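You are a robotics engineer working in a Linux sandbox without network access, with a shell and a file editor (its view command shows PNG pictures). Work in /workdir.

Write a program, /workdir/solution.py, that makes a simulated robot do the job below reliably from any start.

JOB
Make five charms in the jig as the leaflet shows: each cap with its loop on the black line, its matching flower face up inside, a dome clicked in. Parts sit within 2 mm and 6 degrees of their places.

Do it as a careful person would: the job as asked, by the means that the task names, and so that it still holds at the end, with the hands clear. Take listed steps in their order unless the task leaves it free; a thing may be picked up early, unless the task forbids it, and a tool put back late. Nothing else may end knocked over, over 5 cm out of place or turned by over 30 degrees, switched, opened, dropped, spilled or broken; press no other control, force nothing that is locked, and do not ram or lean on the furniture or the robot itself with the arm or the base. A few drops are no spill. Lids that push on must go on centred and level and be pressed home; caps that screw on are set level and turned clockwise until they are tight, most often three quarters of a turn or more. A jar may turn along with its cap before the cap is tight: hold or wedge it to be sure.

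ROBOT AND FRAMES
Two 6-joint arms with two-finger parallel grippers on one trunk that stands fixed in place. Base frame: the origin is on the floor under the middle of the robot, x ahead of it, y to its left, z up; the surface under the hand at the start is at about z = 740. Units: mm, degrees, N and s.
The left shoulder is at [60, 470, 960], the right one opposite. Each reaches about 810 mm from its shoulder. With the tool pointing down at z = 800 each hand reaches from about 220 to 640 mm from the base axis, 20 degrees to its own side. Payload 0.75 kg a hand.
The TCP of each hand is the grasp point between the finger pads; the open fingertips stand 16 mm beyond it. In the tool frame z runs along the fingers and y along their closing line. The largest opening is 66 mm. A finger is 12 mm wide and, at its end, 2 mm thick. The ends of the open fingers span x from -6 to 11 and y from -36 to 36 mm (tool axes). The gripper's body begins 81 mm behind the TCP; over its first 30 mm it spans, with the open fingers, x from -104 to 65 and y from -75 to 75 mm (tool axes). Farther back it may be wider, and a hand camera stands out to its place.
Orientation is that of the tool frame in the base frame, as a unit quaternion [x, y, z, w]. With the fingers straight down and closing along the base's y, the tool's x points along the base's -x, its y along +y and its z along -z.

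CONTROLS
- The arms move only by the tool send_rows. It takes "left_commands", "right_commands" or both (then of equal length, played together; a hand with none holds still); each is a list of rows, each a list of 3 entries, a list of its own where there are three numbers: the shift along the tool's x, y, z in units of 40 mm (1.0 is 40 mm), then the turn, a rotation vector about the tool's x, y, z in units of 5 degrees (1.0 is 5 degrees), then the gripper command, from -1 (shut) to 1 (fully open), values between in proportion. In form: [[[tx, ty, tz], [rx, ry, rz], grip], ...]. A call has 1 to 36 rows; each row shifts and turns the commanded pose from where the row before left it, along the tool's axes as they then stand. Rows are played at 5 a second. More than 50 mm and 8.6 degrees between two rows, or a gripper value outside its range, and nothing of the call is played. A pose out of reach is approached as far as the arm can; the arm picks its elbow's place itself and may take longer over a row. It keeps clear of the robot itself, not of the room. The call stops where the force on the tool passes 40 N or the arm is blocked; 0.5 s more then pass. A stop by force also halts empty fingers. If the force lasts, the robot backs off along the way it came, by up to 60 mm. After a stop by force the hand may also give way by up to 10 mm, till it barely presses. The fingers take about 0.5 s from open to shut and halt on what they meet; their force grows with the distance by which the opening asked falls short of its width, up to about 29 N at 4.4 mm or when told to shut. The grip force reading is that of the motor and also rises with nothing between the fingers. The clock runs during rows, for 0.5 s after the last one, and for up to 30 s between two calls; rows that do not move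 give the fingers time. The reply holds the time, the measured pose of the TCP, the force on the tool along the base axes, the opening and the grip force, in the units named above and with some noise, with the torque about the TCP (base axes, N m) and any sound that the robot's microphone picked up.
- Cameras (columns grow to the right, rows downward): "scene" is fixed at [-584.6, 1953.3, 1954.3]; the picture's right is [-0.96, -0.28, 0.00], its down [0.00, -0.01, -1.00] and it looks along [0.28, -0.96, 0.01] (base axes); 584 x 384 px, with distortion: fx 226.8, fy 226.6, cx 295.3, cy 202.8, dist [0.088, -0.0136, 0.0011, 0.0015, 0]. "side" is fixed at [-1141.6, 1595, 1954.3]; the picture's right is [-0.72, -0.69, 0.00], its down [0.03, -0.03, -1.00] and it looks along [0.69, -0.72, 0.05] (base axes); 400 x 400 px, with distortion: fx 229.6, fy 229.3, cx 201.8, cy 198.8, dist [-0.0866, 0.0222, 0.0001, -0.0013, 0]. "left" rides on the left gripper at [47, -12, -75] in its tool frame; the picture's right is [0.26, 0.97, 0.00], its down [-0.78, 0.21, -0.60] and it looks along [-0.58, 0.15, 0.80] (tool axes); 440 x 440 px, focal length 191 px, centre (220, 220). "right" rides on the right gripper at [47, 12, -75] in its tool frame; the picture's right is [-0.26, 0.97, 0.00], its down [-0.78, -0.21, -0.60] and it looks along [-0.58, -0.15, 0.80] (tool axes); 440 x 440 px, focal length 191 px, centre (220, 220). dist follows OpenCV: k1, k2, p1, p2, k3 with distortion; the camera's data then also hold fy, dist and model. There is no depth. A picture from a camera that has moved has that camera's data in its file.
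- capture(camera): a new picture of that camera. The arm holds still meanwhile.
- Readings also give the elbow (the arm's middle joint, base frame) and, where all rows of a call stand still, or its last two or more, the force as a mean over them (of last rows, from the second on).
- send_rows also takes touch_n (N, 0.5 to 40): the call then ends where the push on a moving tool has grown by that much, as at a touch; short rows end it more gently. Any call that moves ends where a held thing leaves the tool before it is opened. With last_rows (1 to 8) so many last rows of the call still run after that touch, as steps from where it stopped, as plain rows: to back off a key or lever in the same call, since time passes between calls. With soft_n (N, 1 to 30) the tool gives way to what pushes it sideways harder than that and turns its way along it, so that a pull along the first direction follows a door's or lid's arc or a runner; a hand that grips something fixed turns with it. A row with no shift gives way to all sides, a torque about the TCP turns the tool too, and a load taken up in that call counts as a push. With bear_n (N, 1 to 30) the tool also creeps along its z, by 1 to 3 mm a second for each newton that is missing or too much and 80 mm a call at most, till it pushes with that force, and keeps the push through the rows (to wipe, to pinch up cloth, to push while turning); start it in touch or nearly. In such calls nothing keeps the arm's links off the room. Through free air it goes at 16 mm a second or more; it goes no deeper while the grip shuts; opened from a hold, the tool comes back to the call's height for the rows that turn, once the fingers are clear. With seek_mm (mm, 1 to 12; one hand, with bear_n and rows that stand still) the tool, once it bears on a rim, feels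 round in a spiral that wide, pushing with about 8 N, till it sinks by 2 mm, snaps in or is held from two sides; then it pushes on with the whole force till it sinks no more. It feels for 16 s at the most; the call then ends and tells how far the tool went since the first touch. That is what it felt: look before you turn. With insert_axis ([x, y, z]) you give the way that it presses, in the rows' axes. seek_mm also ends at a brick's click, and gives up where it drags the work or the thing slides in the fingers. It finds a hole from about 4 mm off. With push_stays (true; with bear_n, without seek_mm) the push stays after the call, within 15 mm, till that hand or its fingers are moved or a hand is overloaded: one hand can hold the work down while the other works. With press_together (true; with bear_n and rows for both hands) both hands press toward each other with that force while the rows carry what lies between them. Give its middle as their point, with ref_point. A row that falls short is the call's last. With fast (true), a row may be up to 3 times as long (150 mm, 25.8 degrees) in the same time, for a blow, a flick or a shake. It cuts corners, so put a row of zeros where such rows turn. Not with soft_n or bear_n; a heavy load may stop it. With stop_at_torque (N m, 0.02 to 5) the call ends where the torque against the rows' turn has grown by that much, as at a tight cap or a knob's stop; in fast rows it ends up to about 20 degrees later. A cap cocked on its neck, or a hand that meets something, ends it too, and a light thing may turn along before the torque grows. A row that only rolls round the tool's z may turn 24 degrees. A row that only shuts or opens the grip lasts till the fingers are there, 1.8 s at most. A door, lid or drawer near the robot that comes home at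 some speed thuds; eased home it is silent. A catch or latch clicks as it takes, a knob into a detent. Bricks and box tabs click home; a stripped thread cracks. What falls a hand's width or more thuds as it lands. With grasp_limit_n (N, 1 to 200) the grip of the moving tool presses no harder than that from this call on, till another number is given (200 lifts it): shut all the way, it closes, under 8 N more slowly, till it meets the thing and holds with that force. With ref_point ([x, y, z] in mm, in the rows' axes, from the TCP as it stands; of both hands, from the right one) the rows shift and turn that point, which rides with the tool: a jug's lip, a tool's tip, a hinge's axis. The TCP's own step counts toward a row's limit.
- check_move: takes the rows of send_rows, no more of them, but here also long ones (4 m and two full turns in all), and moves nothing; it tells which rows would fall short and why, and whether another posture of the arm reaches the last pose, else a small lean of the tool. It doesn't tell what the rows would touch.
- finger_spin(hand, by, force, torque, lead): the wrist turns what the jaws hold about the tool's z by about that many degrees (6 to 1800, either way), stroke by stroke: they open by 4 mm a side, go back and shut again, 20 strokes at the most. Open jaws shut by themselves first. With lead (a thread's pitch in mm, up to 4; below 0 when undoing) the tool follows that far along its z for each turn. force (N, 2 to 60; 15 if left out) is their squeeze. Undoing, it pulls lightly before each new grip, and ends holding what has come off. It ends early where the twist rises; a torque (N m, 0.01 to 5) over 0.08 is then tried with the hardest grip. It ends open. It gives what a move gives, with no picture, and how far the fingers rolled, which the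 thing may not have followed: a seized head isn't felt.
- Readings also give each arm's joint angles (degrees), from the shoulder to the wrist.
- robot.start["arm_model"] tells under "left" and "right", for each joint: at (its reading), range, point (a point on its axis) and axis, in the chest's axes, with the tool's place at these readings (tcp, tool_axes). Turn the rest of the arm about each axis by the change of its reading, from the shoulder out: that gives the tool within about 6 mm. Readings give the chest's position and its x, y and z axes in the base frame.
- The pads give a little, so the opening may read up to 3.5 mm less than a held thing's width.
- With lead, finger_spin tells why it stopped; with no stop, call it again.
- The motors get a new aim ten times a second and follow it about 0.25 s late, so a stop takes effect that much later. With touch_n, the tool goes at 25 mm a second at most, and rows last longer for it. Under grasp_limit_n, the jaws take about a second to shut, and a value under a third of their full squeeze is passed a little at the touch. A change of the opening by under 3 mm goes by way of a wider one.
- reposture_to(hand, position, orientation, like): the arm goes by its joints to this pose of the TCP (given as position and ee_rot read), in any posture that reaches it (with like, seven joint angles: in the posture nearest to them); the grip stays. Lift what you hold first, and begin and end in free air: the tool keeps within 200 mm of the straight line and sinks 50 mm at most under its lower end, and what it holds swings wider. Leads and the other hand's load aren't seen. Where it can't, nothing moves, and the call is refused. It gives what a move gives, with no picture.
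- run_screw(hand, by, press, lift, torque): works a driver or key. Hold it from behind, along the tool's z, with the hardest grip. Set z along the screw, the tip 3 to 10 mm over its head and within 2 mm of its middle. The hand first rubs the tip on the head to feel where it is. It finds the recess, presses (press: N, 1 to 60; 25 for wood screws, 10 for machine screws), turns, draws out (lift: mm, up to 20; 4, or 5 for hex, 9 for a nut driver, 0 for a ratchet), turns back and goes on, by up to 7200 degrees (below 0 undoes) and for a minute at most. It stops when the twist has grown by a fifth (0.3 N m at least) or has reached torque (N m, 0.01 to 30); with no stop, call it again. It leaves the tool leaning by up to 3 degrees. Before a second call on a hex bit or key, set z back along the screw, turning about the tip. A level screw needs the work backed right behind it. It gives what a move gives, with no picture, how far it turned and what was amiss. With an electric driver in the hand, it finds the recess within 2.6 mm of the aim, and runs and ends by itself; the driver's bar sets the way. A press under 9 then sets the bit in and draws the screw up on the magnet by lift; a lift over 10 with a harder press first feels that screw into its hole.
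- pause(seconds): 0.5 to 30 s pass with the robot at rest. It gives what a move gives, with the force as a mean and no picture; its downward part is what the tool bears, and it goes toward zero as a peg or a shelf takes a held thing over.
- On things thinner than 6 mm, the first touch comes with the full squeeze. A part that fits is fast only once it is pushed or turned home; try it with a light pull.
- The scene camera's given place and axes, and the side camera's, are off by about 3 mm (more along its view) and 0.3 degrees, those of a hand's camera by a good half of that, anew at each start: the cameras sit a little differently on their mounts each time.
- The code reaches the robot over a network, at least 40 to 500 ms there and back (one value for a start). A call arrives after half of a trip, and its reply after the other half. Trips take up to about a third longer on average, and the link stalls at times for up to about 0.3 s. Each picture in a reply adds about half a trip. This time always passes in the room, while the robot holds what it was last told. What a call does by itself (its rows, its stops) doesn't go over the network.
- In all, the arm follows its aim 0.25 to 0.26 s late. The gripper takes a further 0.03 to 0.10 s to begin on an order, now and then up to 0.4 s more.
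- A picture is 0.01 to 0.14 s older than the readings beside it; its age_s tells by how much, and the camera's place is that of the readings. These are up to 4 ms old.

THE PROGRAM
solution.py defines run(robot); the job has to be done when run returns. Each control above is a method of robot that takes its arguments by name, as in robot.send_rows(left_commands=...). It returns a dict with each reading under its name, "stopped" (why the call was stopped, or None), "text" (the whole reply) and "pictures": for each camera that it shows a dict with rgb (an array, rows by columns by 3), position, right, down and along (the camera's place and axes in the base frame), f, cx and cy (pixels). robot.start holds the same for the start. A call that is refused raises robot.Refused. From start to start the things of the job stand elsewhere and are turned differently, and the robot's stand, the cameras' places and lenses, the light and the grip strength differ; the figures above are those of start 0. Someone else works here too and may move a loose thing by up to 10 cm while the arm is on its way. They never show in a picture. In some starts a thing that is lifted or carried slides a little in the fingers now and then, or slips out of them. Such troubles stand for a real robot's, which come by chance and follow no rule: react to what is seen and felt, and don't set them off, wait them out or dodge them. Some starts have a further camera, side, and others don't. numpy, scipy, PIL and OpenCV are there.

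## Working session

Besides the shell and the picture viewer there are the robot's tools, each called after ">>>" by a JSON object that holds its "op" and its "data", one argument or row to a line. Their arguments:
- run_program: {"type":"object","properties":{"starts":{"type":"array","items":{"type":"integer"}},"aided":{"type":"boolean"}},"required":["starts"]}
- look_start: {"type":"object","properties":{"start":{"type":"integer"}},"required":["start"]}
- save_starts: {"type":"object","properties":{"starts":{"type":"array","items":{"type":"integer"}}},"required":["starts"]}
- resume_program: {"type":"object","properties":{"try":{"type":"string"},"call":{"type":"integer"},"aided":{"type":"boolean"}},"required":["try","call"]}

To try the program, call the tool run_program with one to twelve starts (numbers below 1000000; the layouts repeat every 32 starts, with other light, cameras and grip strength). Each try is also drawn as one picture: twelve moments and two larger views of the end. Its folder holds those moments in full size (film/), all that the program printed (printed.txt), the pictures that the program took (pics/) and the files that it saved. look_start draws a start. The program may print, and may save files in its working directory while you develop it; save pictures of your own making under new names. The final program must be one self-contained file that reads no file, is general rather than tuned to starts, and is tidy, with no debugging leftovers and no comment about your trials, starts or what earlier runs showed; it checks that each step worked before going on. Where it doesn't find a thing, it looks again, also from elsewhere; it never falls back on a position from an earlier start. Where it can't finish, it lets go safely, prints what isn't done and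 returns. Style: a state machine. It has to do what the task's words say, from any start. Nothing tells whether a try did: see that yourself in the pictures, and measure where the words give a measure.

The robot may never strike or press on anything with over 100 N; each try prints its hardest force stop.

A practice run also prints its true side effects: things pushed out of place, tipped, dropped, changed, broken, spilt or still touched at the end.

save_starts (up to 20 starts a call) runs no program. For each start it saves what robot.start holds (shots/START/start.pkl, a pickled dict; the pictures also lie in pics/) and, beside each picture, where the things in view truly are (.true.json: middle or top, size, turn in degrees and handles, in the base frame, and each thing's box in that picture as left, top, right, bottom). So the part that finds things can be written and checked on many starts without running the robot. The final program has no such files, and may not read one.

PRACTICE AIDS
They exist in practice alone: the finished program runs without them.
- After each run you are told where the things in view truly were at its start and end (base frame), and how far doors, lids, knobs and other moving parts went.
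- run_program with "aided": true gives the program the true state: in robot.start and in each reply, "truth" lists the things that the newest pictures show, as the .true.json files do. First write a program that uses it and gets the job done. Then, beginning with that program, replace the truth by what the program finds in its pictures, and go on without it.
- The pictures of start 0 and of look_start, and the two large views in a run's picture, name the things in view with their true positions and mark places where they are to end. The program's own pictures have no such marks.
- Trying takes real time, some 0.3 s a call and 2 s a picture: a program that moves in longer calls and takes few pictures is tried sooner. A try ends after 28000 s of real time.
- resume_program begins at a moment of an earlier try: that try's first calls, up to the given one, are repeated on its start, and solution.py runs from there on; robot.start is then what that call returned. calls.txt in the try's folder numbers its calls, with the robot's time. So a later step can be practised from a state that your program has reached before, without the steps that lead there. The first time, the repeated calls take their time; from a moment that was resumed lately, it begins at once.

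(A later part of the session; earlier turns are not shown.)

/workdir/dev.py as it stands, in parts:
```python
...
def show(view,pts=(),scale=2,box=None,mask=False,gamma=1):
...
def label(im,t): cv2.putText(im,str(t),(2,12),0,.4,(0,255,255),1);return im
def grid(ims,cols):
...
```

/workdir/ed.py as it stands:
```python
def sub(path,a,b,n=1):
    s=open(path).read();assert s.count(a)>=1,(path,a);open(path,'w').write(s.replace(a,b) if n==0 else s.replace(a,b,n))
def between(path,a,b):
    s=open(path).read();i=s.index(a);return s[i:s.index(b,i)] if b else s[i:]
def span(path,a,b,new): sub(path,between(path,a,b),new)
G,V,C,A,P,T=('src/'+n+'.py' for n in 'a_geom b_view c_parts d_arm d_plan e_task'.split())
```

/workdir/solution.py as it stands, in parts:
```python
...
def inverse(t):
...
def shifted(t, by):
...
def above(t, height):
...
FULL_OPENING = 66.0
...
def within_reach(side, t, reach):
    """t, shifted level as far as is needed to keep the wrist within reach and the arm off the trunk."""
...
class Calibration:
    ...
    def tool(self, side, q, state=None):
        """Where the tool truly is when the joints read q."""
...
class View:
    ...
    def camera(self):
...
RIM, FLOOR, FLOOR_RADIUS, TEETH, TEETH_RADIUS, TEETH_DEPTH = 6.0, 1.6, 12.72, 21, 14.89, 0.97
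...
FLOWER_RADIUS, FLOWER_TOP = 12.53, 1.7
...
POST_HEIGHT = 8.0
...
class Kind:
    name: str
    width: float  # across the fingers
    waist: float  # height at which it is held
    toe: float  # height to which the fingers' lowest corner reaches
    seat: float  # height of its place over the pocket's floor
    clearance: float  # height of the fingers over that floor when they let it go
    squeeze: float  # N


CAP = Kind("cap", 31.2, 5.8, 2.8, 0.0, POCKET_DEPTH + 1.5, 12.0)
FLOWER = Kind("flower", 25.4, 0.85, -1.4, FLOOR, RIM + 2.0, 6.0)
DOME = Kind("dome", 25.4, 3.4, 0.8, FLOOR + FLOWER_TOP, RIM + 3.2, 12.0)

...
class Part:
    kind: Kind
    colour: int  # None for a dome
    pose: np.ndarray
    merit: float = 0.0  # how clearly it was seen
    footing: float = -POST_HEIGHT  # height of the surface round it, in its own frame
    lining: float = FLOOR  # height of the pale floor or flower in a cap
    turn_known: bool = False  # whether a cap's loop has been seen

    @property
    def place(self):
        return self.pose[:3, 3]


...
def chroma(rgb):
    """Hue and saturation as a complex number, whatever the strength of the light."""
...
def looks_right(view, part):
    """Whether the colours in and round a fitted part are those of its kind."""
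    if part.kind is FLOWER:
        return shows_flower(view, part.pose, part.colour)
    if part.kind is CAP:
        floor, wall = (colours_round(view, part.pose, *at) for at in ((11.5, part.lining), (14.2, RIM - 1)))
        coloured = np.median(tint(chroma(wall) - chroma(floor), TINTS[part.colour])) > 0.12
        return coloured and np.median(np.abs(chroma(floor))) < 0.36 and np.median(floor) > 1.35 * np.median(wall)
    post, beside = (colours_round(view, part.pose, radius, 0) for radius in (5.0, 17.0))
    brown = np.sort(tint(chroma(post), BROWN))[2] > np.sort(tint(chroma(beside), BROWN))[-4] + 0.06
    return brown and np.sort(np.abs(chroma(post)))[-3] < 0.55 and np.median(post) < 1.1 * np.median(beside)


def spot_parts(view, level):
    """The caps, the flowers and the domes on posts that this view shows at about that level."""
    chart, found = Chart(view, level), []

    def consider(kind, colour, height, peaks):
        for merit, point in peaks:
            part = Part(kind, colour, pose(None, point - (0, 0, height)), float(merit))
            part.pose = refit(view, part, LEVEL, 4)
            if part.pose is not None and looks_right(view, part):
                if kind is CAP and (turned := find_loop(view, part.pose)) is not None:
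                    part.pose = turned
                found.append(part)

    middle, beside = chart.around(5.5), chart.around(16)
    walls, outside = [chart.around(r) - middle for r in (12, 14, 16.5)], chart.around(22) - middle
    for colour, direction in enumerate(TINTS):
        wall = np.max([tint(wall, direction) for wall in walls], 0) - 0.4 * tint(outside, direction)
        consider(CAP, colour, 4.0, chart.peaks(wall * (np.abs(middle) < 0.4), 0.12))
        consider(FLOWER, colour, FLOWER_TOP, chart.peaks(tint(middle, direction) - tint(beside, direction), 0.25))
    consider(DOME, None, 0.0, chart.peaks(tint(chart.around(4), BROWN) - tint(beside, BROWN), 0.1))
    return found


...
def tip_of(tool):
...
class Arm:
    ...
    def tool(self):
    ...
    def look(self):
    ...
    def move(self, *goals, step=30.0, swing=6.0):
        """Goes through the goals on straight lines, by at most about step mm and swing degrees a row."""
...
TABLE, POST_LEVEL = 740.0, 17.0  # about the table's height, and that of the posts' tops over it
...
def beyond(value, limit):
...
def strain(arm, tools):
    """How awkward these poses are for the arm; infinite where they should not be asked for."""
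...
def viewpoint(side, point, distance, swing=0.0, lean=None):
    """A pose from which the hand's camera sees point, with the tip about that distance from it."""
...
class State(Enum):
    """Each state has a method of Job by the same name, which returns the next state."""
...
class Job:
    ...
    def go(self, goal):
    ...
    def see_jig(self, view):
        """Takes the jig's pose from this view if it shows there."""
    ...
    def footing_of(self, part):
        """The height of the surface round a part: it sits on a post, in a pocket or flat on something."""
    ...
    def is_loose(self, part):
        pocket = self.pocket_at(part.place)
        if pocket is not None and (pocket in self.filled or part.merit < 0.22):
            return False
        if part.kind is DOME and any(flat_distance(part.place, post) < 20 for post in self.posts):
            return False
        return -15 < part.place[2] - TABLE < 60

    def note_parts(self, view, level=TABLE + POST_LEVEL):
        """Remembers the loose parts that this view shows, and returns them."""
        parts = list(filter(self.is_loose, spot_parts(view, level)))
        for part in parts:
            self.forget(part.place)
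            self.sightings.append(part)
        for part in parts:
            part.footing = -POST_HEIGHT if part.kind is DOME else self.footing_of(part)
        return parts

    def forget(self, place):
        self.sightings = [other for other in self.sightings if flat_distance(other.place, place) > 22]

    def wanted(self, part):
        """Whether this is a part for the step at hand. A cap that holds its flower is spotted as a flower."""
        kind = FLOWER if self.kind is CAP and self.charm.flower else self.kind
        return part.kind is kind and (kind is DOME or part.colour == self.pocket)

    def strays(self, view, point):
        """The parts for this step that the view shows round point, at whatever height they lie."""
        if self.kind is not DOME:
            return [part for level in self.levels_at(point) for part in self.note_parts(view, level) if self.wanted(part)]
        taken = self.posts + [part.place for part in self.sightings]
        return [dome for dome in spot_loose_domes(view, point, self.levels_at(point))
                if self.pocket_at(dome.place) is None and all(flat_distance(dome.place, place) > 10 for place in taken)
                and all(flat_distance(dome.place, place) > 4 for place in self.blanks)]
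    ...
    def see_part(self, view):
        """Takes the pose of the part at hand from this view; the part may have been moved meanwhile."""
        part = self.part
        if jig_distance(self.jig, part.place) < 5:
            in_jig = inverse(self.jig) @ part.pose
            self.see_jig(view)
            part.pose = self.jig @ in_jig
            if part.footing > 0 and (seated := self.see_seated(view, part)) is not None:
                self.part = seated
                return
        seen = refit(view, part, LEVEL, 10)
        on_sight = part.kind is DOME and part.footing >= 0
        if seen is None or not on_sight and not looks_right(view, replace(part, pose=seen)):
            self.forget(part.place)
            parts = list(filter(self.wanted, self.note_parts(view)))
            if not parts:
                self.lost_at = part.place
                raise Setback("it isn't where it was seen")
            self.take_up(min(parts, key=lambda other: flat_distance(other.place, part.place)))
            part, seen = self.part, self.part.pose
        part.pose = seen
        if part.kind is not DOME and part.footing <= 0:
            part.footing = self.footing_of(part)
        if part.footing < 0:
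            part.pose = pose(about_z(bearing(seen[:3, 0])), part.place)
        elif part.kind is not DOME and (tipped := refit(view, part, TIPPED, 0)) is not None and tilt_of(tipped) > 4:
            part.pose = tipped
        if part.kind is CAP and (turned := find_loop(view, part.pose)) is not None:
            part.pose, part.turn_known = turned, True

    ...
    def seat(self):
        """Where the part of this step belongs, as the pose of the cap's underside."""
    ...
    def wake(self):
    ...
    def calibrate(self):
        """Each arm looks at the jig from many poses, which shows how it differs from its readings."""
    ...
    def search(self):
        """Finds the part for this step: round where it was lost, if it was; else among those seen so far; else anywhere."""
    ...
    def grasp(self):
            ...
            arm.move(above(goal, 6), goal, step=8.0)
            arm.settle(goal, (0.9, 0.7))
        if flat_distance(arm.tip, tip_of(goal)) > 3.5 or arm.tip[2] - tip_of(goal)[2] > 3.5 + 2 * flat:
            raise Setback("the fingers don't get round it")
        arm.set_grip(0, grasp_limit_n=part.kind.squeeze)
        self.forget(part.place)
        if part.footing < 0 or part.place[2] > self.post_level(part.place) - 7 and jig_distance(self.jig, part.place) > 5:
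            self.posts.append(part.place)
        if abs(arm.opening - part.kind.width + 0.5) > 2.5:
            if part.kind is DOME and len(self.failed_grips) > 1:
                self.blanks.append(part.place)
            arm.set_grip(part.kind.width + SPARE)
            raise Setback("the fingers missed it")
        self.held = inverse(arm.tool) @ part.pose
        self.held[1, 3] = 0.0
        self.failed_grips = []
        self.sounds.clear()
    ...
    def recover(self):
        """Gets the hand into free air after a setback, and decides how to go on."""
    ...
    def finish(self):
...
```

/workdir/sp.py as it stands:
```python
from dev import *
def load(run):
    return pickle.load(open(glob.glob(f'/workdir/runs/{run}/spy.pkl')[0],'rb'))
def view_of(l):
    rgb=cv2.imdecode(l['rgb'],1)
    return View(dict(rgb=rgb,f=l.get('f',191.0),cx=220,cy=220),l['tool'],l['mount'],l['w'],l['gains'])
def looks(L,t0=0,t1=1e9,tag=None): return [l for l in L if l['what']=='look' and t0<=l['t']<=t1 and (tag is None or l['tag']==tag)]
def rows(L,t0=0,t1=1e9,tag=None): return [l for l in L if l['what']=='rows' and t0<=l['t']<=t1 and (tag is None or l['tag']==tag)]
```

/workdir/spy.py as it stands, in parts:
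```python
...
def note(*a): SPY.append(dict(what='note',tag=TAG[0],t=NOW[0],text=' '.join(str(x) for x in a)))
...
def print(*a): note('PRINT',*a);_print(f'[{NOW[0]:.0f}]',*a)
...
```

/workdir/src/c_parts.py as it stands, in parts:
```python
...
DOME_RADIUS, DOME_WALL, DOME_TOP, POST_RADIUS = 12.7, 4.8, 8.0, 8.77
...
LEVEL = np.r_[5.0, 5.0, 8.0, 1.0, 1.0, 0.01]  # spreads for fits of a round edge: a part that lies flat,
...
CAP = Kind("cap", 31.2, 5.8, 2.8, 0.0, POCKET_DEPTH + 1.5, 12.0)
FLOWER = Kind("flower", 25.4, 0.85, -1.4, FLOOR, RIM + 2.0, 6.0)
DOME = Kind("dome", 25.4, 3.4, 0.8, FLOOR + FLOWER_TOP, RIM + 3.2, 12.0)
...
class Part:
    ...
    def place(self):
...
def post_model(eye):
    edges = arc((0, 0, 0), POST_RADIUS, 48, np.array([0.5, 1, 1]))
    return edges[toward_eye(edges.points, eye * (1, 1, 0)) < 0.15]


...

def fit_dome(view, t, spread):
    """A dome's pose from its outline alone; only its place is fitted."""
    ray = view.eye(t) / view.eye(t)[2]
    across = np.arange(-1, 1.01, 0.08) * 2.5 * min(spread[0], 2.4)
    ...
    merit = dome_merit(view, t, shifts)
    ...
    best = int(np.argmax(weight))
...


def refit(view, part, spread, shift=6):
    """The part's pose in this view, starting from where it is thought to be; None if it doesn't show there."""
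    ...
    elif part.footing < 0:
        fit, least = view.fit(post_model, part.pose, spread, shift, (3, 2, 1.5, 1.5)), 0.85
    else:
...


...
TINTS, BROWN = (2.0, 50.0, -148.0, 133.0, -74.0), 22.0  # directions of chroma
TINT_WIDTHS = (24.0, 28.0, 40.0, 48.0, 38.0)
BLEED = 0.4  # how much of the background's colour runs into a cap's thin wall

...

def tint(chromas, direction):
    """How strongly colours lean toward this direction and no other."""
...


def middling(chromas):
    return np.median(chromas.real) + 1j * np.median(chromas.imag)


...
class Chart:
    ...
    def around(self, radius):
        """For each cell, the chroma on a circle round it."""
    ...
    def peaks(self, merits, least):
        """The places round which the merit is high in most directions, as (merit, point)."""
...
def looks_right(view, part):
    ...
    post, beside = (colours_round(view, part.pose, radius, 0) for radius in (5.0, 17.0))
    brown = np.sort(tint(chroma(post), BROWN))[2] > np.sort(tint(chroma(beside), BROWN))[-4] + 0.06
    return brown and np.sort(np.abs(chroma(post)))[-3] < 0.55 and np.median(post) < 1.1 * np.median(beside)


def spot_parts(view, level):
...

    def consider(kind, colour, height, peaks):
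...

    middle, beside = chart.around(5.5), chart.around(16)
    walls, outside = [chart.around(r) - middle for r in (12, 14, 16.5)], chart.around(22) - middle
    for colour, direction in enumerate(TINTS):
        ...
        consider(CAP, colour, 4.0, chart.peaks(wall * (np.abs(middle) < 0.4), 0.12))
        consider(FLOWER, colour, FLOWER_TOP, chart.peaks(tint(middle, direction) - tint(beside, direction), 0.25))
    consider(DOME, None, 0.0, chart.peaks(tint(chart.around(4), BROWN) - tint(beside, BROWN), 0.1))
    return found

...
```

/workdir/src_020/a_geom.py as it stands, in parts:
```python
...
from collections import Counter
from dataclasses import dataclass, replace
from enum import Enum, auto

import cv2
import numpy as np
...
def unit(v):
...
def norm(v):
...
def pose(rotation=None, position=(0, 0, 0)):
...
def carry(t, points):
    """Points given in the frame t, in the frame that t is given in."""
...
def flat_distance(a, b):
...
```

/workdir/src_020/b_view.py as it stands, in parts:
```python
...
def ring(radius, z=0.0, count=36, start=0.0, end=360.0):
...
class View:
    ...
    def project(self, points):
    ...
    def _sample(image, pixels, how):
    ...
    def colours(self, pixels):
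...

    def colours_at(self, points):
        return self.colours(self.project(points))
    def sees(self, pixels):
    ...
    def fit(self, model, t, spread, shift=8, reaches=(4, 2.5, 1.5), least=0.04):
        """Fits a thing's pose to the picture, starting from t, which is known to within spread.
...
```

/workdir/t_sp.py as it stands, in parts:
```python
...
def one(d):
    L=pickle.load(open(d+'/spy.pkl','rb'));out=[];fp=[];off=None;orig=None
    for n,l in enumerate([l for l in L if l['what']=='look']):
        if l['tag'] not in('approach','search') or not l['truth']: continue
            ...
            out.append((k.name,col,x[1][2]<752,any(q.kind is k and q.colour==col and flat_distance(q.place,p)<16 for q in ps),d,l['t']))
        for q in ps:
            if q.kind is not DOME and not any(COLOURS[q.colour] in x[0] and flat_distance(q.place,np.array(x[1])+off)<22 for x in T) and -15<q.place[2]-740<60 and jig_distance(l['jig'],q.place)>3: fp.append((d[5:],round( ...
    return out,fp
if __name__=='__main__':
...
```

```bash
cd /workdir && python3 - <<'E'
from ed import *
sub(C,"np.array([0.5, 1, 1]))","np.array([-1.5, 1, 1]))")
sub(C,"view.fit(post_model, part.pose, spread, shift, (3, 2, 1.5, 1.5)), 0.85","view.fit(post_model, part.pose, spread, shift, (3, 2, 1.5, 1.5), 0.02), 0.7")
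span(C,"def tint(chromas","def middling",'''def tint(chromas, direction, width=24.0):
    """How strongly colours lean toward this direction and no other; it is about halved at width degrees off."""
    turned = chromas * np.complex64(np.exp(-1j * np.radians(direction)))
    return np.maximum(turned.real - np.abs(turned.imag) * 24 / width, 0)


''')
span(C,"    walls, outside = [chart","        consider(FLOWER",'''    bleed = middle + BLEED * (chart.around(22) - middle)
    walls = np.array([chart.around(radius) - bleed for radius in (12, 13.5, 15, 16.5)])
    for colour, (direction, width) in enumerate(zip(TINTS, TINT_WIDTHS)):
        consider(CAP, colour, 4.0, chart.peaks(tint(walls, direction, width).max(0) * (np.abs(middle) < 0.4), 0.08))
''')
sub(C,"BLEED = 0.4 ","BLEED = 0.45 ")
sub(C,"tint(beside, BROWN), 0.1))","tint(beside, BROWN), 0.08))")
sub(C,"[-4] + 0.06","[-4] + 0.04")
E
python3 - <<'E'
import re
s=open('/workdir/t_sp.py').read()
s=s.replace("    return out,fp","    return out,fp").replace("        for q in ps:\n","        for q in ps:\n            if q.kind is DOME and -15<q.place[2]-740<60 and not any(flat_distance(q.place,x+off)<20 for x in D): fp.append((d[5:],round(l['t']),'dome',q.place.round(0),round(q.merit,2)))\n")
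s=s.replace("    for n,l in enumerate(","    D=[np.array(x[1]) for l in L if l['what']=='look' for x in l['truth'] or [] if 'dome' in x[0] and x[1][2]==761]\n    for n,l in enumerate(").replace("F[:10]","F[:30]").replace("Pool(4)","Pool(2)")
open('/workdir/t_sp.py','w').write(s)
E
time python3 t_sp.py 020; python3 t_g.py 020_start114 725 745 | grep LOOK
```

```text
cap0:30/30 cap0low:18/18 cap1:29/29 cap1low:14/14 cap2:48/48 cap2low:17/17 cap3:30/30 cap3low:48/52 cap4:50/50 cap4low:11/11 dome-1:412/415 dome-1low:0/6 flower0:21/21 flower1:15/15 flower2:58/58 flower3:15/15 flower4:11/11 flower4low:5/5
25 false
('020_start103', 407, 'dome', array([573., 245., 756.]), 0.27)
('020_start103', 696, 'dome', array([ 777., -244.,  749.]), 0.25)
('020_start103', 696, 'dome', array([ 780., -219.,  749.]), 0.27)
('020_start108', 434, 'dome', array([578., 248., 759.]), 0.31)
('020_start108', 857, 'dome', array([618., -17., 750.]), 0.19)
('020_start108', 870, 'flower', 'yellow', array([477., -64., 750.]), 0.55)
('020_start108', 946, 'dome', array([621.,  49., 761.]), 0.21)
('020_start108', 950, 'dome', array([622.,  45., 758.]), 0.23)
('020_start108', 989, 'dome', array([621., -88., 755.]), 0.23)
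('020_start108', 1044, 'dome', array([618., -34., 757.]), 0.09)
('020_start112', 513, 'dome', array([538., 130., 766.]), 0.31)
('020_start114', 260, 'dome', array([577., 177., 763.]), 0.35)
('020_start114', 695, 'dome', array([578., 246., 766.]), 0.35)
('020_start120', 330, 'dome', array([575., 196., 768.]), 0.32)
('020_start120', 829, 'dome', array([ 632., -195.,  751.]), 0.34)
('020_start122', 232, 'dome', array([ 578., -193.,  749.]), 0.29)
('020_start122', 476, 'cap', 'purple', array([542., 178., 731.]), 0.2)
('020_start122', 578, 'flower', 'yellow', array([588., 123., 749.]), 0.26)
('020_start96', 276, 'flower', 'yellow', array([534., 251., 752.]), 0.26)
('020_start96', 660, 'dome', array([578.,  29., 755.]), 0.11)
('020_start96', 749, 'dome', array([578., -10., 755.]), 0.15)
('020_start96', 754, 'dome', array([ 576., -130.,  753.]), 0.09)
('020_start96', 802, 'dome', array([575., -23., 749.]), 0.19)
('020_start96', 809, 'dome', array([574., -27., 750.]), 0.19)
('020_start98', 316, 'dome', array([526., 186., 761.]), 0.28)
731.7 LOOK green charm  [376.  37. 743.] -150.0 t0 purple charm [375.  38. 748.] -150.0 t9
739.7 LOOK green charm  [376.  37. 743.] -150.0 t0 purple charm [375.  38. 748.] -150.0 t9
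real	2m48.433s
user	4m33.590s
sys	0m20.934s
```

```bash
cd /workdir && cat > t_c3.py <<'E'
from sp import *
R={True:[],False:[]};ims={True:[],False:[]}
for d in sorted(glob.glob('runs/020_start*')+glob.glob('runs/019_start*')):
    L=pickle.load(open(d+'/spy.pkl','rb'));off=None
    D={tuple(np.round(x[1],-1)):np.array(x[1]) for l in L if l['what']=='look' and l['t']<400 for x in l['truth'] or [] if 'dome' in x[0] and x[1][2]==761}
    for l in [l for l in L if l['what']=='look']:
        if l['tag'] not in('approach','search') or not l['truth']: continue
        J=[x for x in l['truth'] if 'jig' in x[0]]
        if J and l['jig'] is not None:
            o=l['jig'][:3,3]-np.array(J[0][1])-(0,0,10)
            if norm(o)<22: off=o
        if off is None: continue
        v=None
        for p in D.values():
            eye=(l['tool']@l['mount'])[:3,3];q=p+off-(0,0,4)
            if norm(eye-q)>150 or unit(eye-q)[2]<.7: continue
            v=v or view_of(l)
            if not v.sees(v.project(q+ring(17,0,12))).all(): continue
            t=refit(v,Part(DOME,None,pose(None,q)),LEVEL,14)
            if t is None: continue
            has=any('dome' in x[0] and flat_distance(x[1],p)<10 for x in l['truth'])
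            m=fit_dome(v,t,np.r_[.6,.6,1.5]).support
            px=np.vstack([v.project(carry(t,ring(r,6,60))) for r in np.arange(1,13,.6)]);c=v.colours(px).min(-1)
            R[has].append((m,np.log((c.max()+10)/(np.percentile(c,85)+10))))
            u=v.project(t[:3,3]);r=191*22/norm(eye-q)*1.1
            ims[has].append((m,label(cv2.resize(show(v,[],4,(u[0]-r,u[1]-r,u[0]+r,u[1]+r)),(150,150)),f"{d[14:]} {has} {m:.2f} {R[has][-1][1]:.2f}")))
for k,r in R.items(): r=np.array(r);print(k,len(r),'merit',np.percentile(r[:,0],(0,2,10,50,90,98,100)),'glint',np.percentile(r[:,1],(0,2,10,50,90,98,100)))
cv2.imwrite('v/a.png',grid([x[1] for x in sorted(ims[True],key=lambda x:x[0])[:8]+sorted(ims[False],key=lambda x:-x[0])[:8]],8))
E
python3 t_c3.py
```

```text
True 382 merit [0.22 0.29 0.37 0.48 0.61 0.69 0.76] glint [0.1  0.21 0.44 0.72 0.92 1.07 1.23]
False 45 merit [0.19 0.19 0.21 0.25 0.3  0.31 0.31] glint [0.04 0.04 0.05 0.08 0.22 0.3  0.32]
```

View /workdir/v/a.png

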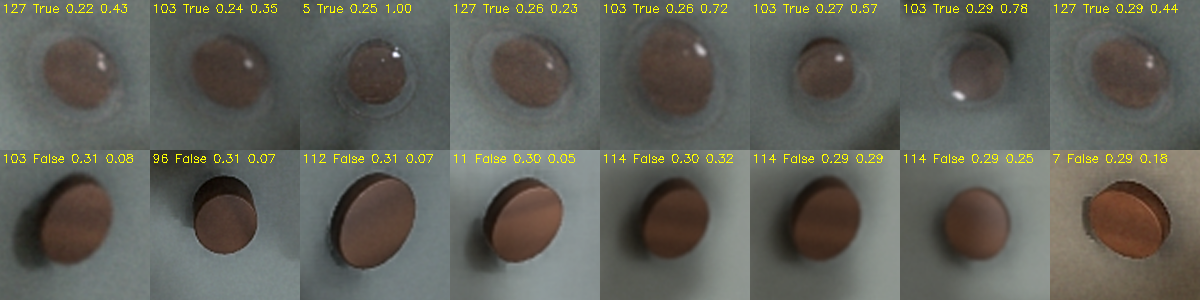

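```bash
cd /workdir && python3 - <<'E'
from ed import *
sub(C,'''def fit_dome(''','''def glint(view, t):
    """The strength of the brightest small spot on a dome at t: its glass mirrors the lamps."""
    pixels = view.project(carry(t, np.vstack([ring(radius, DOME_WALL + 1, 64) for radius in np.arange(0.5, 12.5, 0.6)])))
    return float((view.spots(pixels) * view.sees(pixels)).max())


def fit_dome(''')
sub(V,'''    def colours_at(''','''    def spots(self, pixels):
        """How much whiter these pixels are than everything a few pixels round them."""
        return self._sample(self._spots, pixels, cv2.INTER_NEAREST)

    @cached_property
    def _spots(self):
        white, rim = np.log(self.rgb.min(-1) + 10), np.zeros((13, 13), np.uint8)
        return white - cv2.dilate(white, cv2.circle(rim, (6, 6), 6, 1))

    def colours_at(''')
sub(G,"from enum import Enum, auto\n","from enum import Enum, auto\nfrom functools import cached_property\n")
sub(G,"dataclass, replace","dataclass, field, replace")
s=open('t_c3.py').read()
s=s.replace("np.log((c.max()+10)/(np.percentile(c,85)+10))","glint(v,t)").replace("ims[has].append((m,","ims[has].append((m+R[has][-1][1],").replace("'glint',","'sum',np.percentile(r.sum(1),(0,1,2,10,50,90,98,100)),'glint',")
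open('t_c3.py','w').write(s)
E
python3 t_c3.py; python3 - <<'E'
import pickle,glob,collections,numpy as np
W=collections.defaultdict(list)
for d in sorted(glob.glob('/workdir/runs/020_start*')):
    L=pickle.load(open(d+'/spy.pkl','rb'))
    for l in L:
        if l['what']=='look' and l['tag']=='grasp': W[l['kind']].append(l['w'])
for k,w in W.items(): print(k,np.sort(w)[:6],np.median(w),np.sort(w)[-4:])
E
```

```text
True 382 merit [0.22 0.29 0.37 0.48 0.61 0.69 0.76] sum [0.37 0.55 0.6  0.85 1.23 1.48 1.64 1.92] glint [0.03 0.12 0.42 0.73 0.95 1.1  1.24]
False 45 merit [0.19 0.19 0.21 0.25 0.3  0.31 0.31] sum [0.2  0.2  0.21 0.23 0.28 0.37 0.5  0.59] glint [-0.06 -0.02  0.01  0.03  0.1   0.21  0.3 ]
cap [30.4 30.4 30.7 30.7 30.7 30.7] 30.8 [31. 31. 31. 31.]
flower [23.5 23.7 23.9 23.9 23.9 23.9] 24.0 [24.4 24.4 24.5 24.5]
dome [24.2 24.3 24.3 24.3 24.3 24.3] 24.4 [24.6 24.6 24.6 24.6]
```

```bash
cd /workdir && python3 - <<'E'
from ed import *
sub(C,'''    width: float  # across the fingers
''','''    width: float  # across the fingers
    gauge: float  # what the opening reads when they hold it
''')
sub(C,'"cap", 31.2, 5.8','"cap", 31.2, 30.8, 5.8')
sub(C,'"flower", 25.4, 0.85','"flower", 25.4, 24.0, 0.85')
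sub(C,'"dome", 25.4, 3.4, 0.8, FLOOR + FLOWER_TOP, RIM + 3.2','"dome", 25.4, 24.4, 2.8, -0.8, FLOOR + FLOWER_TOP, RIM + 2.2')
sub(C,'''# whether a cap's loop has been seen
''','''# whether a cap's loop has been seen
    rays: list = field(default_factory=list)  # of its sightings: the arm, its joints, and eye and part in its tool frame
''')
span(C,"    brown = np.sort","\n\ndef spot_parts",'''    brown = np.sort(tint(chroma(post), BROWN))[2] > np.sort(tint(chroma(beside), BROWN))[-4] + 0.04
    return (brown and np.sort(np.abs(chroma(post)))[-3] < 0.55 and np.median(post) < 1.15 * np.median(beside)
            and fit_dome(view, part.pose, np.r_[0.6, 0.6, 1.5]).support + glint(view, part.pose) > 0.5)
''')
sub(T,'''        if part.kind is DOME and any(flat_distance(part.place, post) < 20 for post in self.posts):
            return False
''','')
span(T,"    def note_parts(","    def forget(",'''    def note_parts(self, view, level=TABLE + POST_LEVEL):
        """Remembers the loose parts that this view shows, and returns them."""
        parts = list(filter(self.is_loose, spot_parts(view, level)))
        for part in parts:
            part.rays = next((other.rays for other in self.sightings if flat_distance(other.place, part.place) < 22), [])
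            self.triangulate(part, view)
            part.rays.append((self.arm, self.arm.q, carry(inverse(view.tool), [view.camera[:3, 3], part.place])))
            self.forget(part.place)
            self.sightings.append(part)
        for part in parts:
            part.footing = -POST_HEIGHT if part.kind is DOME else self.footing_of(part)
        return parts

    def triangulate(self, part, view):
        """One view tells a part's distance only by its size; this corrects it by the same arm's earlier views."""
        ray, total, weight = unit(part.place - view.camera[:3, 3]), 0.0, 1.0
        for q, ends in (sighting[1:] for sighting in part.rays if sighting[0] is self.arm):
            eye, point = carry(self.calibration.tool(self.arm.side, q), ends)
            slope, miss = np.cross(unit(point - eye), [ray, part.place - eye]) / (0.2 + 0.003 * norm(point - eye))
            farther = np.clip(-(slope @ miss) / (slope @ slope + 1e-9), -7, 7)
            if norm(miss + farther * slope) < 3:
                total, weight = total + farther * (slope @ slope), weight + slope @ slope
        part.pose = shifted(part.pose, ray * total / weight)

''')
sub(T,'''        part.pose = seen
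        if part.kind is not DOME and part.footing <= 0:''','''        part.pose = seen
        self.triangulate(part, view)
        if part.kind is not DOME and part.footing <= 0:''')
sub(T,"abs(arm.opening - part.kind.width + 0.5) > 2.5","not -1.3 < arm.opening - part.kind.gauge < 2")
E
cat > hook_drop.py <<'E'


# ---- development: drops the domes here and there and photographs them
def _hook_run(j):
    j.wake()
    while j.calibrate() is State.CALIBRATE: pass
    rng=np.random.default_rng(int(abs(j.robot.start['left_position'][0])*10))
    for n in range(5):
        j.pocket,j.kind,j.part,j.lost_at,j.failed_grips=n,DOME,None,None,[]
        try:
            st=j.search()
            while st is not State.CARRY: st=getattr(j,st.name.lower())()
            arm=j.arm;here=arm.tip;seat=j.seat()[:3,3];how=(n+int(rng.integers(1)))%5
            s=(0.0,0.2,0.45,0.7,0.9)[how]+rng.uniform(0,.1)*(how>0)
            p=here+s*(seat-here);p[2]=j.safe_level if how else here[2]
            if how==3: p[:2]=(rng.uniform(290,380),p[1])
            TAG[0]='drop'
            if how: j.go(within_reach(arm.side,shifted(arm.tool,p-here),585.))
            p=arm.tip;j.held=None;arm.grip=FULL_OPENING
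            arm.move(shifted(arm.tool,np.r_[unit((seat-here)[:2])*rng.uniform(0,25),3]),step=12.)
            note('DROP',how,p);TAG[0]='loose';p[2]=TABLE+POST_LEVEL
            for dist,swing,dp in ((70,0,(0,0,0)),(55,55,(0,0,0)),(55,-55,(0,0,0)),(35,0,(0,0,0)),(70,0,(-50,30,0)),(70,20,(0,-60,0))):
                goal=viewpoint(arm.side,p+dp,dist,swing);goal=above(goal,beyond(j.safe_level-10,tip_of(goal)[2]))
                if np.isfinite(strain(arm,goal)): j.go(goal);j.see_jig(arm.look())
        except Setback as e:
            print('setback',e);j.recover()
    j.finish()
Job.run=_hook_run
E
cat build.sh; cat src/[a-e]_*.py spy.py hook_drop.py > solution.py; python3 -c "import solution"
```

```text
#!/bin/bash
cat src/[a-e]_*.py "$@" > solution.py && python3 -c "import ast;ast.parse(open('solution.py').read())" && python3 -m pyflakes solution.py 2>/dev/null | head
```

>>> {"op": "run_program", "data": {
  "starts": [130,133,136,139,142,145,148,151,154,157],
  "aided": true
}}

```text
start 130: the program ran to its end; ended at 232 s after 143 calls; force stops 0; side effects: none; picture: runs/021_start130/film.png
truly, at the start (base frame, mm): charm jig middle [386.0, -42.0, 757.0], turned 101.0 degrees; red charm cap middle [538.0, 182.0, 760.0], turned -55.0 degrees; yellow charm cap middle [468.0, 164.0, 760.0], turned -110.0 degrees; yellow flower disc middle [580.0, 95.0, 758.0], turned 160.0 degrees; blue charm cap middle [537.0, 247.0, 760.0], turned -140.0 degrees; green charm cap middle [468.0, 290.0, 760.0], turned -75.0 degrees; purple charm cap middle [467.0, 230.0, 760.0], turned -30.0 degrees; purple flower disc middle [580.0, 35.0, 758.0], turned 10.0 degrees; glass dome middle [465.0, -215.0, 761.0], turned 90.0 degrees; glass dome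 middle [465.0, -277.0, 761.0], turned 90.0 degrees; glass dome middle [465.0, -339.0, 761.0], turned 90.0 degrees; glass dome middle [535.0, -230.0, 761.0], turned 90.0 degrees; charms project board middle [540.0, -25.0, 748.0], turned -90.0 degrees; teal t-shirt middle [559.0, -528.0, 776.0], its own corners (two of the hem, then the upper outer ends) [[555.0, -449.0, 745.0], [563.0, -521.0, 745.0], [461.0, -577.0, 745.0], [636.0, -473.0, 745.0]], the middle of its top edge [536.0, -612.0, 749.0], 20% lying open; shirt basket middle [550.0, -525.0, 765.0], turned -180.0 degrees; charm leaflet middle [811.0, 71.0, 873.0], turned -89.0 degrees
truly, at the end (base frame, mm): charm jig middle [386.0, -42.0, 757.0], turned 101.0 degrees; red flower disc middle [580.0, -85.0, 758.0], turned 90.0 degrees; yellow charm cap middle [468.0, 164.0, 760.0], turned -110.0 degrees; blue flower disc middle [580.0, -145.0, 758.0], turned -130.0 degrees; green flower disc middle [580.0, -25.0, 758.0], turned -60.0 degrees; purple flower disc middle [580.0, 35.0, 758.0], turned 10.0 degrees; glass dome middle [468.0, -214.0, 761.0], turned 89.0 degrees; teal t-shirt middle [559.0, -528.0, 776.0], its own corners (two of the hem, then the upper outer ends) [[555.0, -449.0, 745.0], [563.0, -521.0, 745.0], [461.0, -577.0, 745.0], [636.0, -473.0, 745.0]], the middle of its top edge [536.0, -612.0, 749.0], 20% lying open; shirt basket middle [550.0, -525.0, 765.0], turned -180.0 degrees; charms project board middle [540.0, -25.0, 748.0], turned -90.0 degrees
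[226] setback it isn't where it was seen
sim 232.4 real 304 cpu 16 calls 86 looks 57

start 133: the program ran to its end; ended at 276 s after 141 calls; force stops 0; side effects: none; picture: runs/021_start133/film.png
truly, at the start (base frame, mm): charm jig middle [424.0, -73.0, 758.0], turned -41.0 degrees; red charm cap middle [588.0, 132.0, 760.0], turned -55.0 degrees; yellow charm cap middle [518.0, 114.0, 760.0], turned -110.0 degrees; yellow flower disc middle [630.0, 45.0, 758.0], turned 160.0 degrees; blue charm cap middle [587.0, 197.0, 760.0], turned -140.0 degrees; blue flower disc middle [630.0, -195.0, 758.0], turned -130.0 degrees; green charm cap middle [518.0, 240.0, 760.0], turned -75.0 degrees; purple charm cap middle [517.0, 180.0, 760.0], turned -30.0 degrees; charms project board middle [590.0, -75.0, 748.0], turned -90.0 degrees; teal t-shirt middle [609.0, -578.0, 776.0], its own corners (two of the hem, then the upper outer ends) [[605.0, -499.0, 745.0], [613.0, -571.0, 745.0], [511.0, -627.0, 745.0], [686.0, -523.0, 745.0]], the middle of its top edge [586.0, -662.0, 749.0], 20% lying open; shirt basket middle [600.0, -575.0, 765.0], turned -180.0 degrees
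truly, at the end (base frame, mm): charm jig middle [424.0, -73.0, 758.0], turned -41.0 degrees; red flower disc middle [630.0, -135.0, 758.0], turned 90.0 degrees; yellow flower disc middle [630.0, 45.0, 758.0], turned 160.0 degrees; blue flower disc middle [630.0, -195.0, 758.0], turned -130.0 degrees; green flower disc middle [630.0, -75.0, 758.0], turned -60.0 degrees; purple flower disc middle [630.0, -15.0, 758.0], turned 10.0 degrees; teal t-shirt middle [609.0, -578.0, 776.0], its own corners (two of the hem, then the upper outer ends) [[605.0, -499.0, 745.0], [613.0, -571.0, 745.0], [511.0, -627.0, 745.0], [686.0, -523.0, 745.0]], the middle of its top edge [586.0, -662.0, 749.0], 20% lying open; charms project board middle [590.0, -75.0, 748.0], turned -90.0 degrees; shirt basket middle [600.0, -575.0, 765.0], turned -180.0 degrees
[267] setback it isn't where it was seen
sim 275.7 real 333 cpu 16 calls 84 looks 57

start 136: the program ran to its end; ended at 269 s after 166 calls; force stops 0; side effects: none; picture: runs/021_start136/film.png
truly, at the start (base frame, mm): charm jig middle [403.0, -10.0, 759.0], turned 41.0 degrees; red charm cap middle [538.0, 182.0, 760.0], turned -55.0 degrees; red flower disc middle [580.0, -85.0, 758.0], turned 90.0 degrees; yellow charm cap middle [468.0, 164.0, 760.0], turned -110.0 degrees; yellow flower disc middle [580.0, 95.0, 758.0], turned 160.0 degrees; blue charm cap middle [537.0, 247.0, 760.0], turned -140.0 degrees; blue flower disc middle [580.0, -145.0, 758.0], turned -130.0 degrees; green charm cap middle [468.0, 290.0, 760.0], turned -75.0 degrees; purple charm cap middle [467.0, 230.0, 760.0], turned -30.0 degrees; purple flower disc middle [580.0, 35.0, 758.0], turned 10.0 degrees; glass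 dome middle [465.0, -215.0, 761.0], turned 90.0 degrees; charms project board middle [540.0, -25.0, 748.0], turned -90.0 degrees; teal t-shirt middle [559.0, -528.0, 776.0], its own corners (two of the hem, then the upper outer ends) [[555.0, -449.0, 745.0], [563.0, -521.0, 745.0], [461.0, -577.0, 745.0], [636.0, -473.0, 745.0]], the middle of its top edge [536.0, -612.0, 749.0], 20% lying open; shirt basket middle [550.0, -525.0, 765.0], turned -180.0 degrees
truly, at the end (base frame, mm): charm jig middle [403.0, -10.0, 759.0], turned 41.0 degrees; red flower disc middle [580.0, -85.0, 758.0], turned 90.0 degrees; blue flower disc middle [580.0, -145.0, 758.0], turned -130.0 degrees; green flower disc middle [580.0, -25.0, 758.0], turned -60.0 degrees; glass dome middle [466.0, -216.0, 761.0], turned 90.0 degrees; glass dome middle [435.0, -211.0, 753.0], turned 90.0 degrees; teal t-shirt middle [559.0, -528.0, 776.0], its own corners (two of the hem, then the upper outer ends) [[555.0, -449.0, 745.0], [563.0, -521.0, 745.0], [461.0, -577.0, 745.0], [636.0, -473.0, 745.0]], the middle of its top edge [536.0, -612.0, 749.0], 20% lying open; shirt basket middle [550.0, -525.0, 765.0], turned -180.0 degrees; charms project board middle [540.0, -25.0, 748.0], turned -90.0 degrees
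sim 269.0 real 350 cpu 17 calls 102 looks 64

start 139: the program ran to its end; ended at 323 s after 171 calls; force stops 0; side effects: none; picture: runs/021_start139/film.png
truly, at the start (base frame, mm): charm jig middle [483.0, -75.0, 760.0], turned -90.0 degrees; red charm cap middle [538.0, 132.0, 760.0], turned -55.0 degrees; yellow charm cap middle [468.0, 114.0, 760.0], turned -110.0 degrees; yellow flower disc middle [580.0, 45.0, 758.0], turned 160.0 degrees; blue charm cap middle [537.0, 197.0, 760.0], turned -140.0 degrees; green charm cap middle [468.0, 240.0, 760.0], turned -75.0 degrees; purple charm cap middle [467.0, 180.0, 760.0], turned -30.0 degrees; purple flower disc middle [580.0, -15.0, 758.0], turned 10.0 degrees; glass dome middle [465.0, -265.0, 761.0], turned 90.0 degrees; glass dome middle [465.0, -327.0, 761.0], turned 90.0 degrees; charms project board middle [540.0, -75.0, 748.0], turned -90.0 degrees; teal t-shirt middle [559.0, -578.0, 776.0], its own corners (two of the hem, then the upper outer ends) [[555.0, -499.0, 745.0], [563.0, -571.0, 745.0], [461.0, -627.0, 745.0], [636.0, -523.0, 745.0]], the middle of its top edge [536.0, -662.0, 749.0], 20% lying open; shirt basket middle [550.0, -575.0, 765.0], turned -180.0 degrees
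truly, at the end (base frame, mm): charm jig middle [483.0, -75.0, 760.0], turned -90.0 degrees; red flower disc middle [580.0, -135.0, 758.0], turned 90.0 degrees; yellow charm cap middle [468.0, 114.0, 760.0], turned -110.0 degrees; blue flower disc middle [580.0, -195.0, 758.0], turned -130.0 degrees; green flower disc middle [580.0, -75.0, 758.0], turned -60.0 degrees; purple flower disc middle [580.0, -15.0, 758.0], turned 10.0 degrees; glass dome middle [465.0, -209.0, 775.0], turned 89.0 degrees; glass dome middle [464.0, -327.0, 761.0], turned 90.0 degrees; glass dome middle [487.0, -175.0, 771.0], turned -154.0 degrees; teal t-shirt middle [559.0, -578.0, 776.0], its own corners (two of the hem, then the upper outer ends) [[555.0, -499.0, 745.0], [563.0, -571.0, 745.0], [461.0, -627.0, 745.0], [636.0, -523.0, 745.0]], the middle of its top edge [536.0, -662.0, 749.0], 20% lying open; shirt basket middle [550.0, -575.0, 765.0], turned -180.0 degrees; charms project board middle [540.0, -75.0, 748.0], turned -90.0 degrees
sim 322.6 real 386 cpu 19 calls 103 looks 68

start 142: the program ran to its end; ended at 289 s after 159 calls; force stops 0; side effects: none; picture: runs/021_start142/film.png
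truly, at the start (base frame, mm): charm jig middle [386.0, -42.0, 758.0], turned 43.0 degrees; red charm cap middle [538.0, 132.0, 760.0], turned -55.0 degrees; red flower disc middle [580.0, -135.0, 758.0], turned 90.0 degrees; yellow charm cap middle [468.0, 114.0, 760.0], turned -110.0 degrees; yellow flower disc middle [580.0, 45.0, 758.0], turned 160.0 degrees; blue charm cap middle [537.0, 197.0, 760.0], turned -140.0 degrees; blue flower disc middle [580.0, -195.0, 758.0], turned -130.0 degrees; green charm cap middle [468.0, 240.0, 760.0], turned -75.0 degrees; purple charm cap middle [467.0, 180.0, 760.0], turned -30.0 degrees; charms project board middle [540.0, -75.0, 748.0], turned -90.0 degrees
truly, at the end (base frame, mm): charm jig middle [386.0, -42.0, 758.0], turned 43.0 degrees; red flower disc middle [580.0, -135.0, 758.0], turned 90.0 degrees; yellow flower disc middle [580.0, 45.0, 758.0], turned 160.0 degrees; blue flower disc middle [580.0, -195.0, 758.0], turned -130.0 degrees; green flower disc middle [580.0, -75.0, 758.0], turned -60.0 degrees; purple charm cap middle [467.0, 180.0, 760.0], turned -30.0 degrees; purple flower disc middle [580.0, -15.0, 758.0], turned 10.0 degrees; glass dome middle [424.0, -148.0, 753.0], turned 90.0 degrees; teal t-shirt middle [559.0, -578.0, 776.0], its own corners (two of the hem, then the upper outer ends) [[555.0, -499.0, 745.0], [563.0, -571.0, 745.0], [461.0, -627.0, 745.0], [636.0, -523.0, 745.0]], the middle of its top edge [536.0, -662.0, 749.0], 20% lying open; shirt basket middle [550.0, -575.0, 765.0], turned -180.0 degrees; charms project board middle [540.0, -75.0, 748.0], turned -90.0 degrees
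sim 289.2 real 364 cpu 16 calls 95 looks 64

start 145: the program ran to its end; ended at 284 s after 160 calls; force stops 0; side effects: none; picture: runs/021_start145/film.png
truly, at the start (base frame, mm): charm jig middle [399.0, -55.0, 759.0], turned -131.0 degrees; red charm cap middle [538.0, 182.0, 760.0], turned -55.0 degrees; red flower disc middle [580.0, -85.0, 758.0], turned 90.0 degrees; yellow charm cap middle [468.0, 164.0, 760.0], turned -110.0 degrees; yellow flower disc middle [580.0, 95.0, 758.0], turned 160.0 degrees; blue charm cap middle [537.0, 248.0, 760.0], turned -140.0 degrees; blue flower disc middle [580.0, -145.0, 758.0], turned -130.0 degrees; green charm cap middle [468.0, 290.0, 760.0], turned -75.0 degrees; green flower disc middle [580.0, -25.0, 758.0], turned -60.0 degrees; purple charm cap middle [467.0, 230.0, 760.0], turned -30.0 degrees; purple flower disc middle [580.0, 35.0, 758.0], turned 10.0 degrees; glass dome middle [465.0, -215.0, 761.0], turned 90.0 degrees; charms project board middle [540.0, -25.0, 748.0], turned -90.0 degrees
truly, at the end (base frame, mm): charm jig middle [399.0, -55.0, 759.0], turned -131.0 degrees; red flower disc middle [580.0, -85.0, 758.0], turned 90.0 degrees; blue flower disc middle [580.0, -145.0, 758.0], turned -130.0 degrees; green flower disc middle [580.0, -25.0, 758.0], turned -60.0 degrees; purple flower disc middle [580.0, 35.0, 758.0], turned 10.0 degrees; teal t-shirt middle [560.0, -528.0, 776.0], its own corners (two of the hem, then the upper outer ends) [[555.0, -449.0, 745.0], [563.0, -521.0, 745.0], [461.0, -577.0, 745.0], [636.0, -473.0, 745.0]], the middle of its top edge [536.0, -612.0, 749.0], 20% lying open; shirt basket middle [550.0, -524.0, 765.0], turned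 -180.0 degrees; charms project board middle [540.0, -25.0, 748.0], turned -90.0 degrees
sim 284.3 real 380 cpu 16 calls 94 looks 66

start 148: the program ran to its end; ended at 292 s after 164 calls; force stops 0; side effects: none; picture: runs/021_start148/film.png
truly, at the start (base frame, mm): charm jig middle [427.0, -45.0, 760.0], turned 91.0 degrees; red charm cap middle [538.0, 182.0, 760.0], turned -55.0 degrees; red flower disc middle [580.0, -85.0, 758.0], turned 90.0 degrees; yellow charm cap middle [468.0, 164.0, 760.0], turned -110.0 degrees; yellow flower disc middle [580.0, 95.0, 758.0], turned 160.0 degrees; blue charm cap middle [537.0, 247.0, 760.0], turned -140.0 degrees; blue flower disc middle [580.0, -145.0, 758.0], turned -130.0 degrees; green charm cap middle [468.0, 290.0, 760.0], turned -75.0 degrees; green flower disc middle [580.0, -25.0, 758.0], turned -60.0 degrees; purple charm cap middle [467.0, 230.0, 760.0], turned -30.0 degrees; purple flower disc middle [580.0, 35.0, 758.0], turned 10.0 degrees; charms project board middle [540.0, -25.0, 748.0], turned -90.0 degrees
truly, at the end (base frame, mm): charm jig middle [427.0, -45.0, 760.0], turned 91.0 degrees; red flower disc middle [580.0, -85.0, 758.0], turned 90.0 degrees; yellow charm cap middle [468.0, 164.0, 760.0], turned -110.0 degrees; blue flower disc middle [580.0, -145.0, 758.0], turned -130.0 degrees; green flower disc middle [580.0, -25.0, 758.0], turned -60.0 degrees; purple flower disc middle [580.0, 35.0, 758.0], turned 10.0 degrees; glass dome middle [282.0, -60.0, 744.0], turned 113.0 degrees; glass dome middle [445.0, -164.0, 775.0], turned 89.0 degrees; glass dome middle [465.0, -339.0, 761.0], turned 90.0 degrees; teal t-shirt middle [559.0, -528.0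, 776.0], its own corners (two of the hem, then the upper outer ends) [[555.0, -449.0, 745.0], [563.0, -521.0, 745.0], [461.0, -577.0, 745.0], [636.0, -473.0, 745.0]], the middle of its top edge [536.0, -612.0, 749.0], 20% lying open; shirt basket middle [550.0, -525.0, 765.0], turned -180.0 degrees; charms project board middle [540.0, -25.0, 748.0], turned -90.0 degrees
sim 291.5 real 374 cpu 17 calls 98 looks 66

start 151: the program ran to its end; ended at 298 s after 155 calls; force stops 0; side effects: none; picture: runs/021_start151/film.png
truly, at the start (base frame, mm): charm jig middle [410.0, -81.0, 759.0], turned 109.0 degrees; red charm cap middle [538.0, 132.0, 760.0], turned -55.0 degrees; red flower disc middle [580.0, -135.0, 758.0], turned 90.0 degrees; yellow charm cap middle [468.0, 114.0, 760.0], turned -110.0 degrees; yellow flower disc middle [580.0, 45.0, 758.0], turned 160.0 degrees; blue charm cap middle [537.0, 197.0, 760.0], turned -140.0 degrees; green flower disc middle [580.0, -75.0, 758.0], turned -60.0 degrees; purple flower disc middle [580.0, -15.0, 758.0], turned 10.0 degrees; charms project board middle [540.0, -75.0, 748.0], turned -90.0 degrees; teal t-shirt middle [559.0, -578.0, 776.0], its own corners (two of the hem, then the upper outer ends) [[555.0, -499.0, 745.0], [563.0, -571.0, 745.0], [461.0, -627.0, 745.0], [636.0, -523.0, 745.0]], the middle of its top edge [536.0, -662.0, 749.0], 20% lying open; shirt basket middle [550.0, -575.0, 765.0], turned -180.0 degrees
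truly, at the end (base frame, mm): charm jig middle [410.0, -81.0, 759.0], turned 109.0 degrees; red flower disc middle [580.0, -135.0, 758.0], turned 90.0 degrees; yellow charm cap middle [468.0, 114.0, 760.0], turned -110.0 degrees; blue flower disc middle [580.0, -195.0, 758.0], turned -130.0 degrees; green flower disc middle [580.0, -75.0, 758.0], turned -60.0 degrees; purple flower disc middle [580.0, -15.0, 758.0], turned 10.0 degrees; teal t-shirt middle [559.0, -578.0, 776.0], its own corners (two of the hem, then the upper outer ends) [[555.0, -499.0, 745.0], [563.0, -571.0, 745.0], [461.0, -627.0, 745.0], [636.0, -523.0, 745.0]], the middle of its top edge [536.0, -662.0, 749.0], 20% lying open; shirt basket middle [550.0, -575.0, 765.0], turned -180.0 degrees; charms project board middle [540.0, -75.0, 748.0], turned -90.0 degrees
sim 297.4 real 390 cpu 17 calls 90 looks 65

start 154: the program ran to its end; ended at 282 s after 175 calls; force stops 0; side effects: none; picture: runs/021_start154/film.png
truly, at the start (base frame, mm): charm jig middle [450.0, -127.0, 759.0], turned -13.0 degrees; red charm cap middle [588.0, 132.0, 760.0], turned -55.0 degrees; red flower disc middle [630.0, -135.0, 758.0], turned 90.0 degrees; yellow charm cap middle [518.0, 114.0, 760.0], turned -110.0 degrees; yellow flower disc middle [630.0, 45.0, 758.0], turned 160.0 degrees; blue charm cap middle [587.0, 197.0, 760.0], turned -140.0 degrees; blue flower disc middle [630.0, -195.0, 758.0], turned -130.0 degrees; green flower disc middle [630.0, -75.0, 758.0], turned -60.0 degrees; purple charm cap middle [517.0, 180.0, 760.0], turned -30.0 degrees; purple flower disc middle [630.0, -15.0, 758.0], turned 10.0 degrees; charms project board middle [590.0,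 -75.0, 748.0], turned -90.0 degrees
truly, at the end (base frame, mm): charm jig middle [450.0, -127.0, 759.0], turned -13.0 degrees; red flower disc middle [630.0, -135.0, 758.0], turned 90.0 degrees; yellow flower disc middle [630.0, 45.0, 758.0], turned 160.0 degrees; blue flower disc middle [630.0, -195.0, 758.0], turned -130.0 degrees; green charm cap middle [518.0, 240.0, 760.0], turned -75.0 degrees; green flower disc middle [630.0, -75.0, 758.0], turned -60.0 degrees; purple flower disc middle [630.0, -15.0, 758.0], turned 10.0 degrees; charms project board middle [590.0, -75.0, 748.0], turned -90.0 degrees; teal t-shirt middle [609.0, -578.0, 776.0], its own corners (two of the hem, then the upper outer ends) [[605.0, -499.0, 745.0], [613.0, -571.0, 745.0], [511.0, -627.0, 745.0], [686.0, -523.0, 745.0]], the middle of its top edge [586.0, -662.0, 749.0], 20% lying open; shirt basket middle [600.0, -575.0, 765.0], turned -180.0 degrees
sim 282.2 real 373 cpu 18 calls 109 looks 66

start 157: the program ran to its end; ended at 296 s after 164 calls; force stops 0; side effects: none; picture: runs/021_start157/film.png
truly, at the start (base frame, mm): charm jig middle [483.0, -25.0, 760.0], turned -90.0 degrees; red charm cap middle [538.0, 182.0, 760.0], turned -55.0 degrees; red flower disc middle [580.0, -85.0, 758.0], turned 90.0 degrees; yellow charm cap middle [468.0, 164.0, 760.0], turned -110.0 degrees; yellow flower disc middle [580.0, 95.0, 758.0], turned 160.0 degrees; blue charm cap middle [537.0, 247.0, 760.0], turned -140.0 degrees; blue flower disc middle [580.0, -145.0, 758.0], turned -130.0 degrees; green charm cap middle [468.0, 290.0, 760.0], turned -75.0 degrees; green flower disc middle [580.0, -25.0, 758.0], turned -60.0 degrees; purple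 charm cap middle [467.0, 230.0, 760.0], turned -30.0 degrees; purple flower disc middle [580.0, 35.0, 758.0], turned 10.0 degrees; glass dome middle [465.0, -215.0, 761.0], turned 90.0 degrees; charms project board middle [540.0, -25.0, 748.0], turned -90.0 degrees
truly, at the end (base frame, mm): charm jig middle [483.0, -25.0, 760.0], turned -90.0 degrees; red flower disc middle [580.0, -85.0, 758.0], turned 90.0 degrees; yellow charm cap middle [468.0, 164.0, 760.0], turned -110.0 degrees; blue flower disc middle [580.0, -145.0, 758.0], turned -130.0 degrees; green flower disc middle [580.0, -25.0, 758.0], turned -60.0 degrees; purple flower disc middle [580.0, 35.0, 758.0], turned 10.0 degrees; glass dome middle [303.0, -109.0, 744.0], turned 89.0 degrees; glass dome middle [473.0, -194.0, 753.0], turned -91.0 degrees; glass dome middle [572.0, -188.0, 753.0], turned 116.0 degrees; teal t-shirt middle [559.0, -528.0, 776.0], its own corners (two of the hem, then the upper outer ends) [[555.0, -449.0, 745.0], [563.0, -521.0, 745.0], [461.0, -577.0, 745.0], [636.0, -473.0, 745.0]], the middle of its top edge [536.0, -612.0, 749.0], 20% lying open; shirt basket middle [550.0, -525.0, 765.0], turned -180.0 degrees; charms project board middle [540.0, -25.0, 748.0], turned -90.0 degrees
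sim 295.4 real 391 cpu 19 calls 98 looks 66
```

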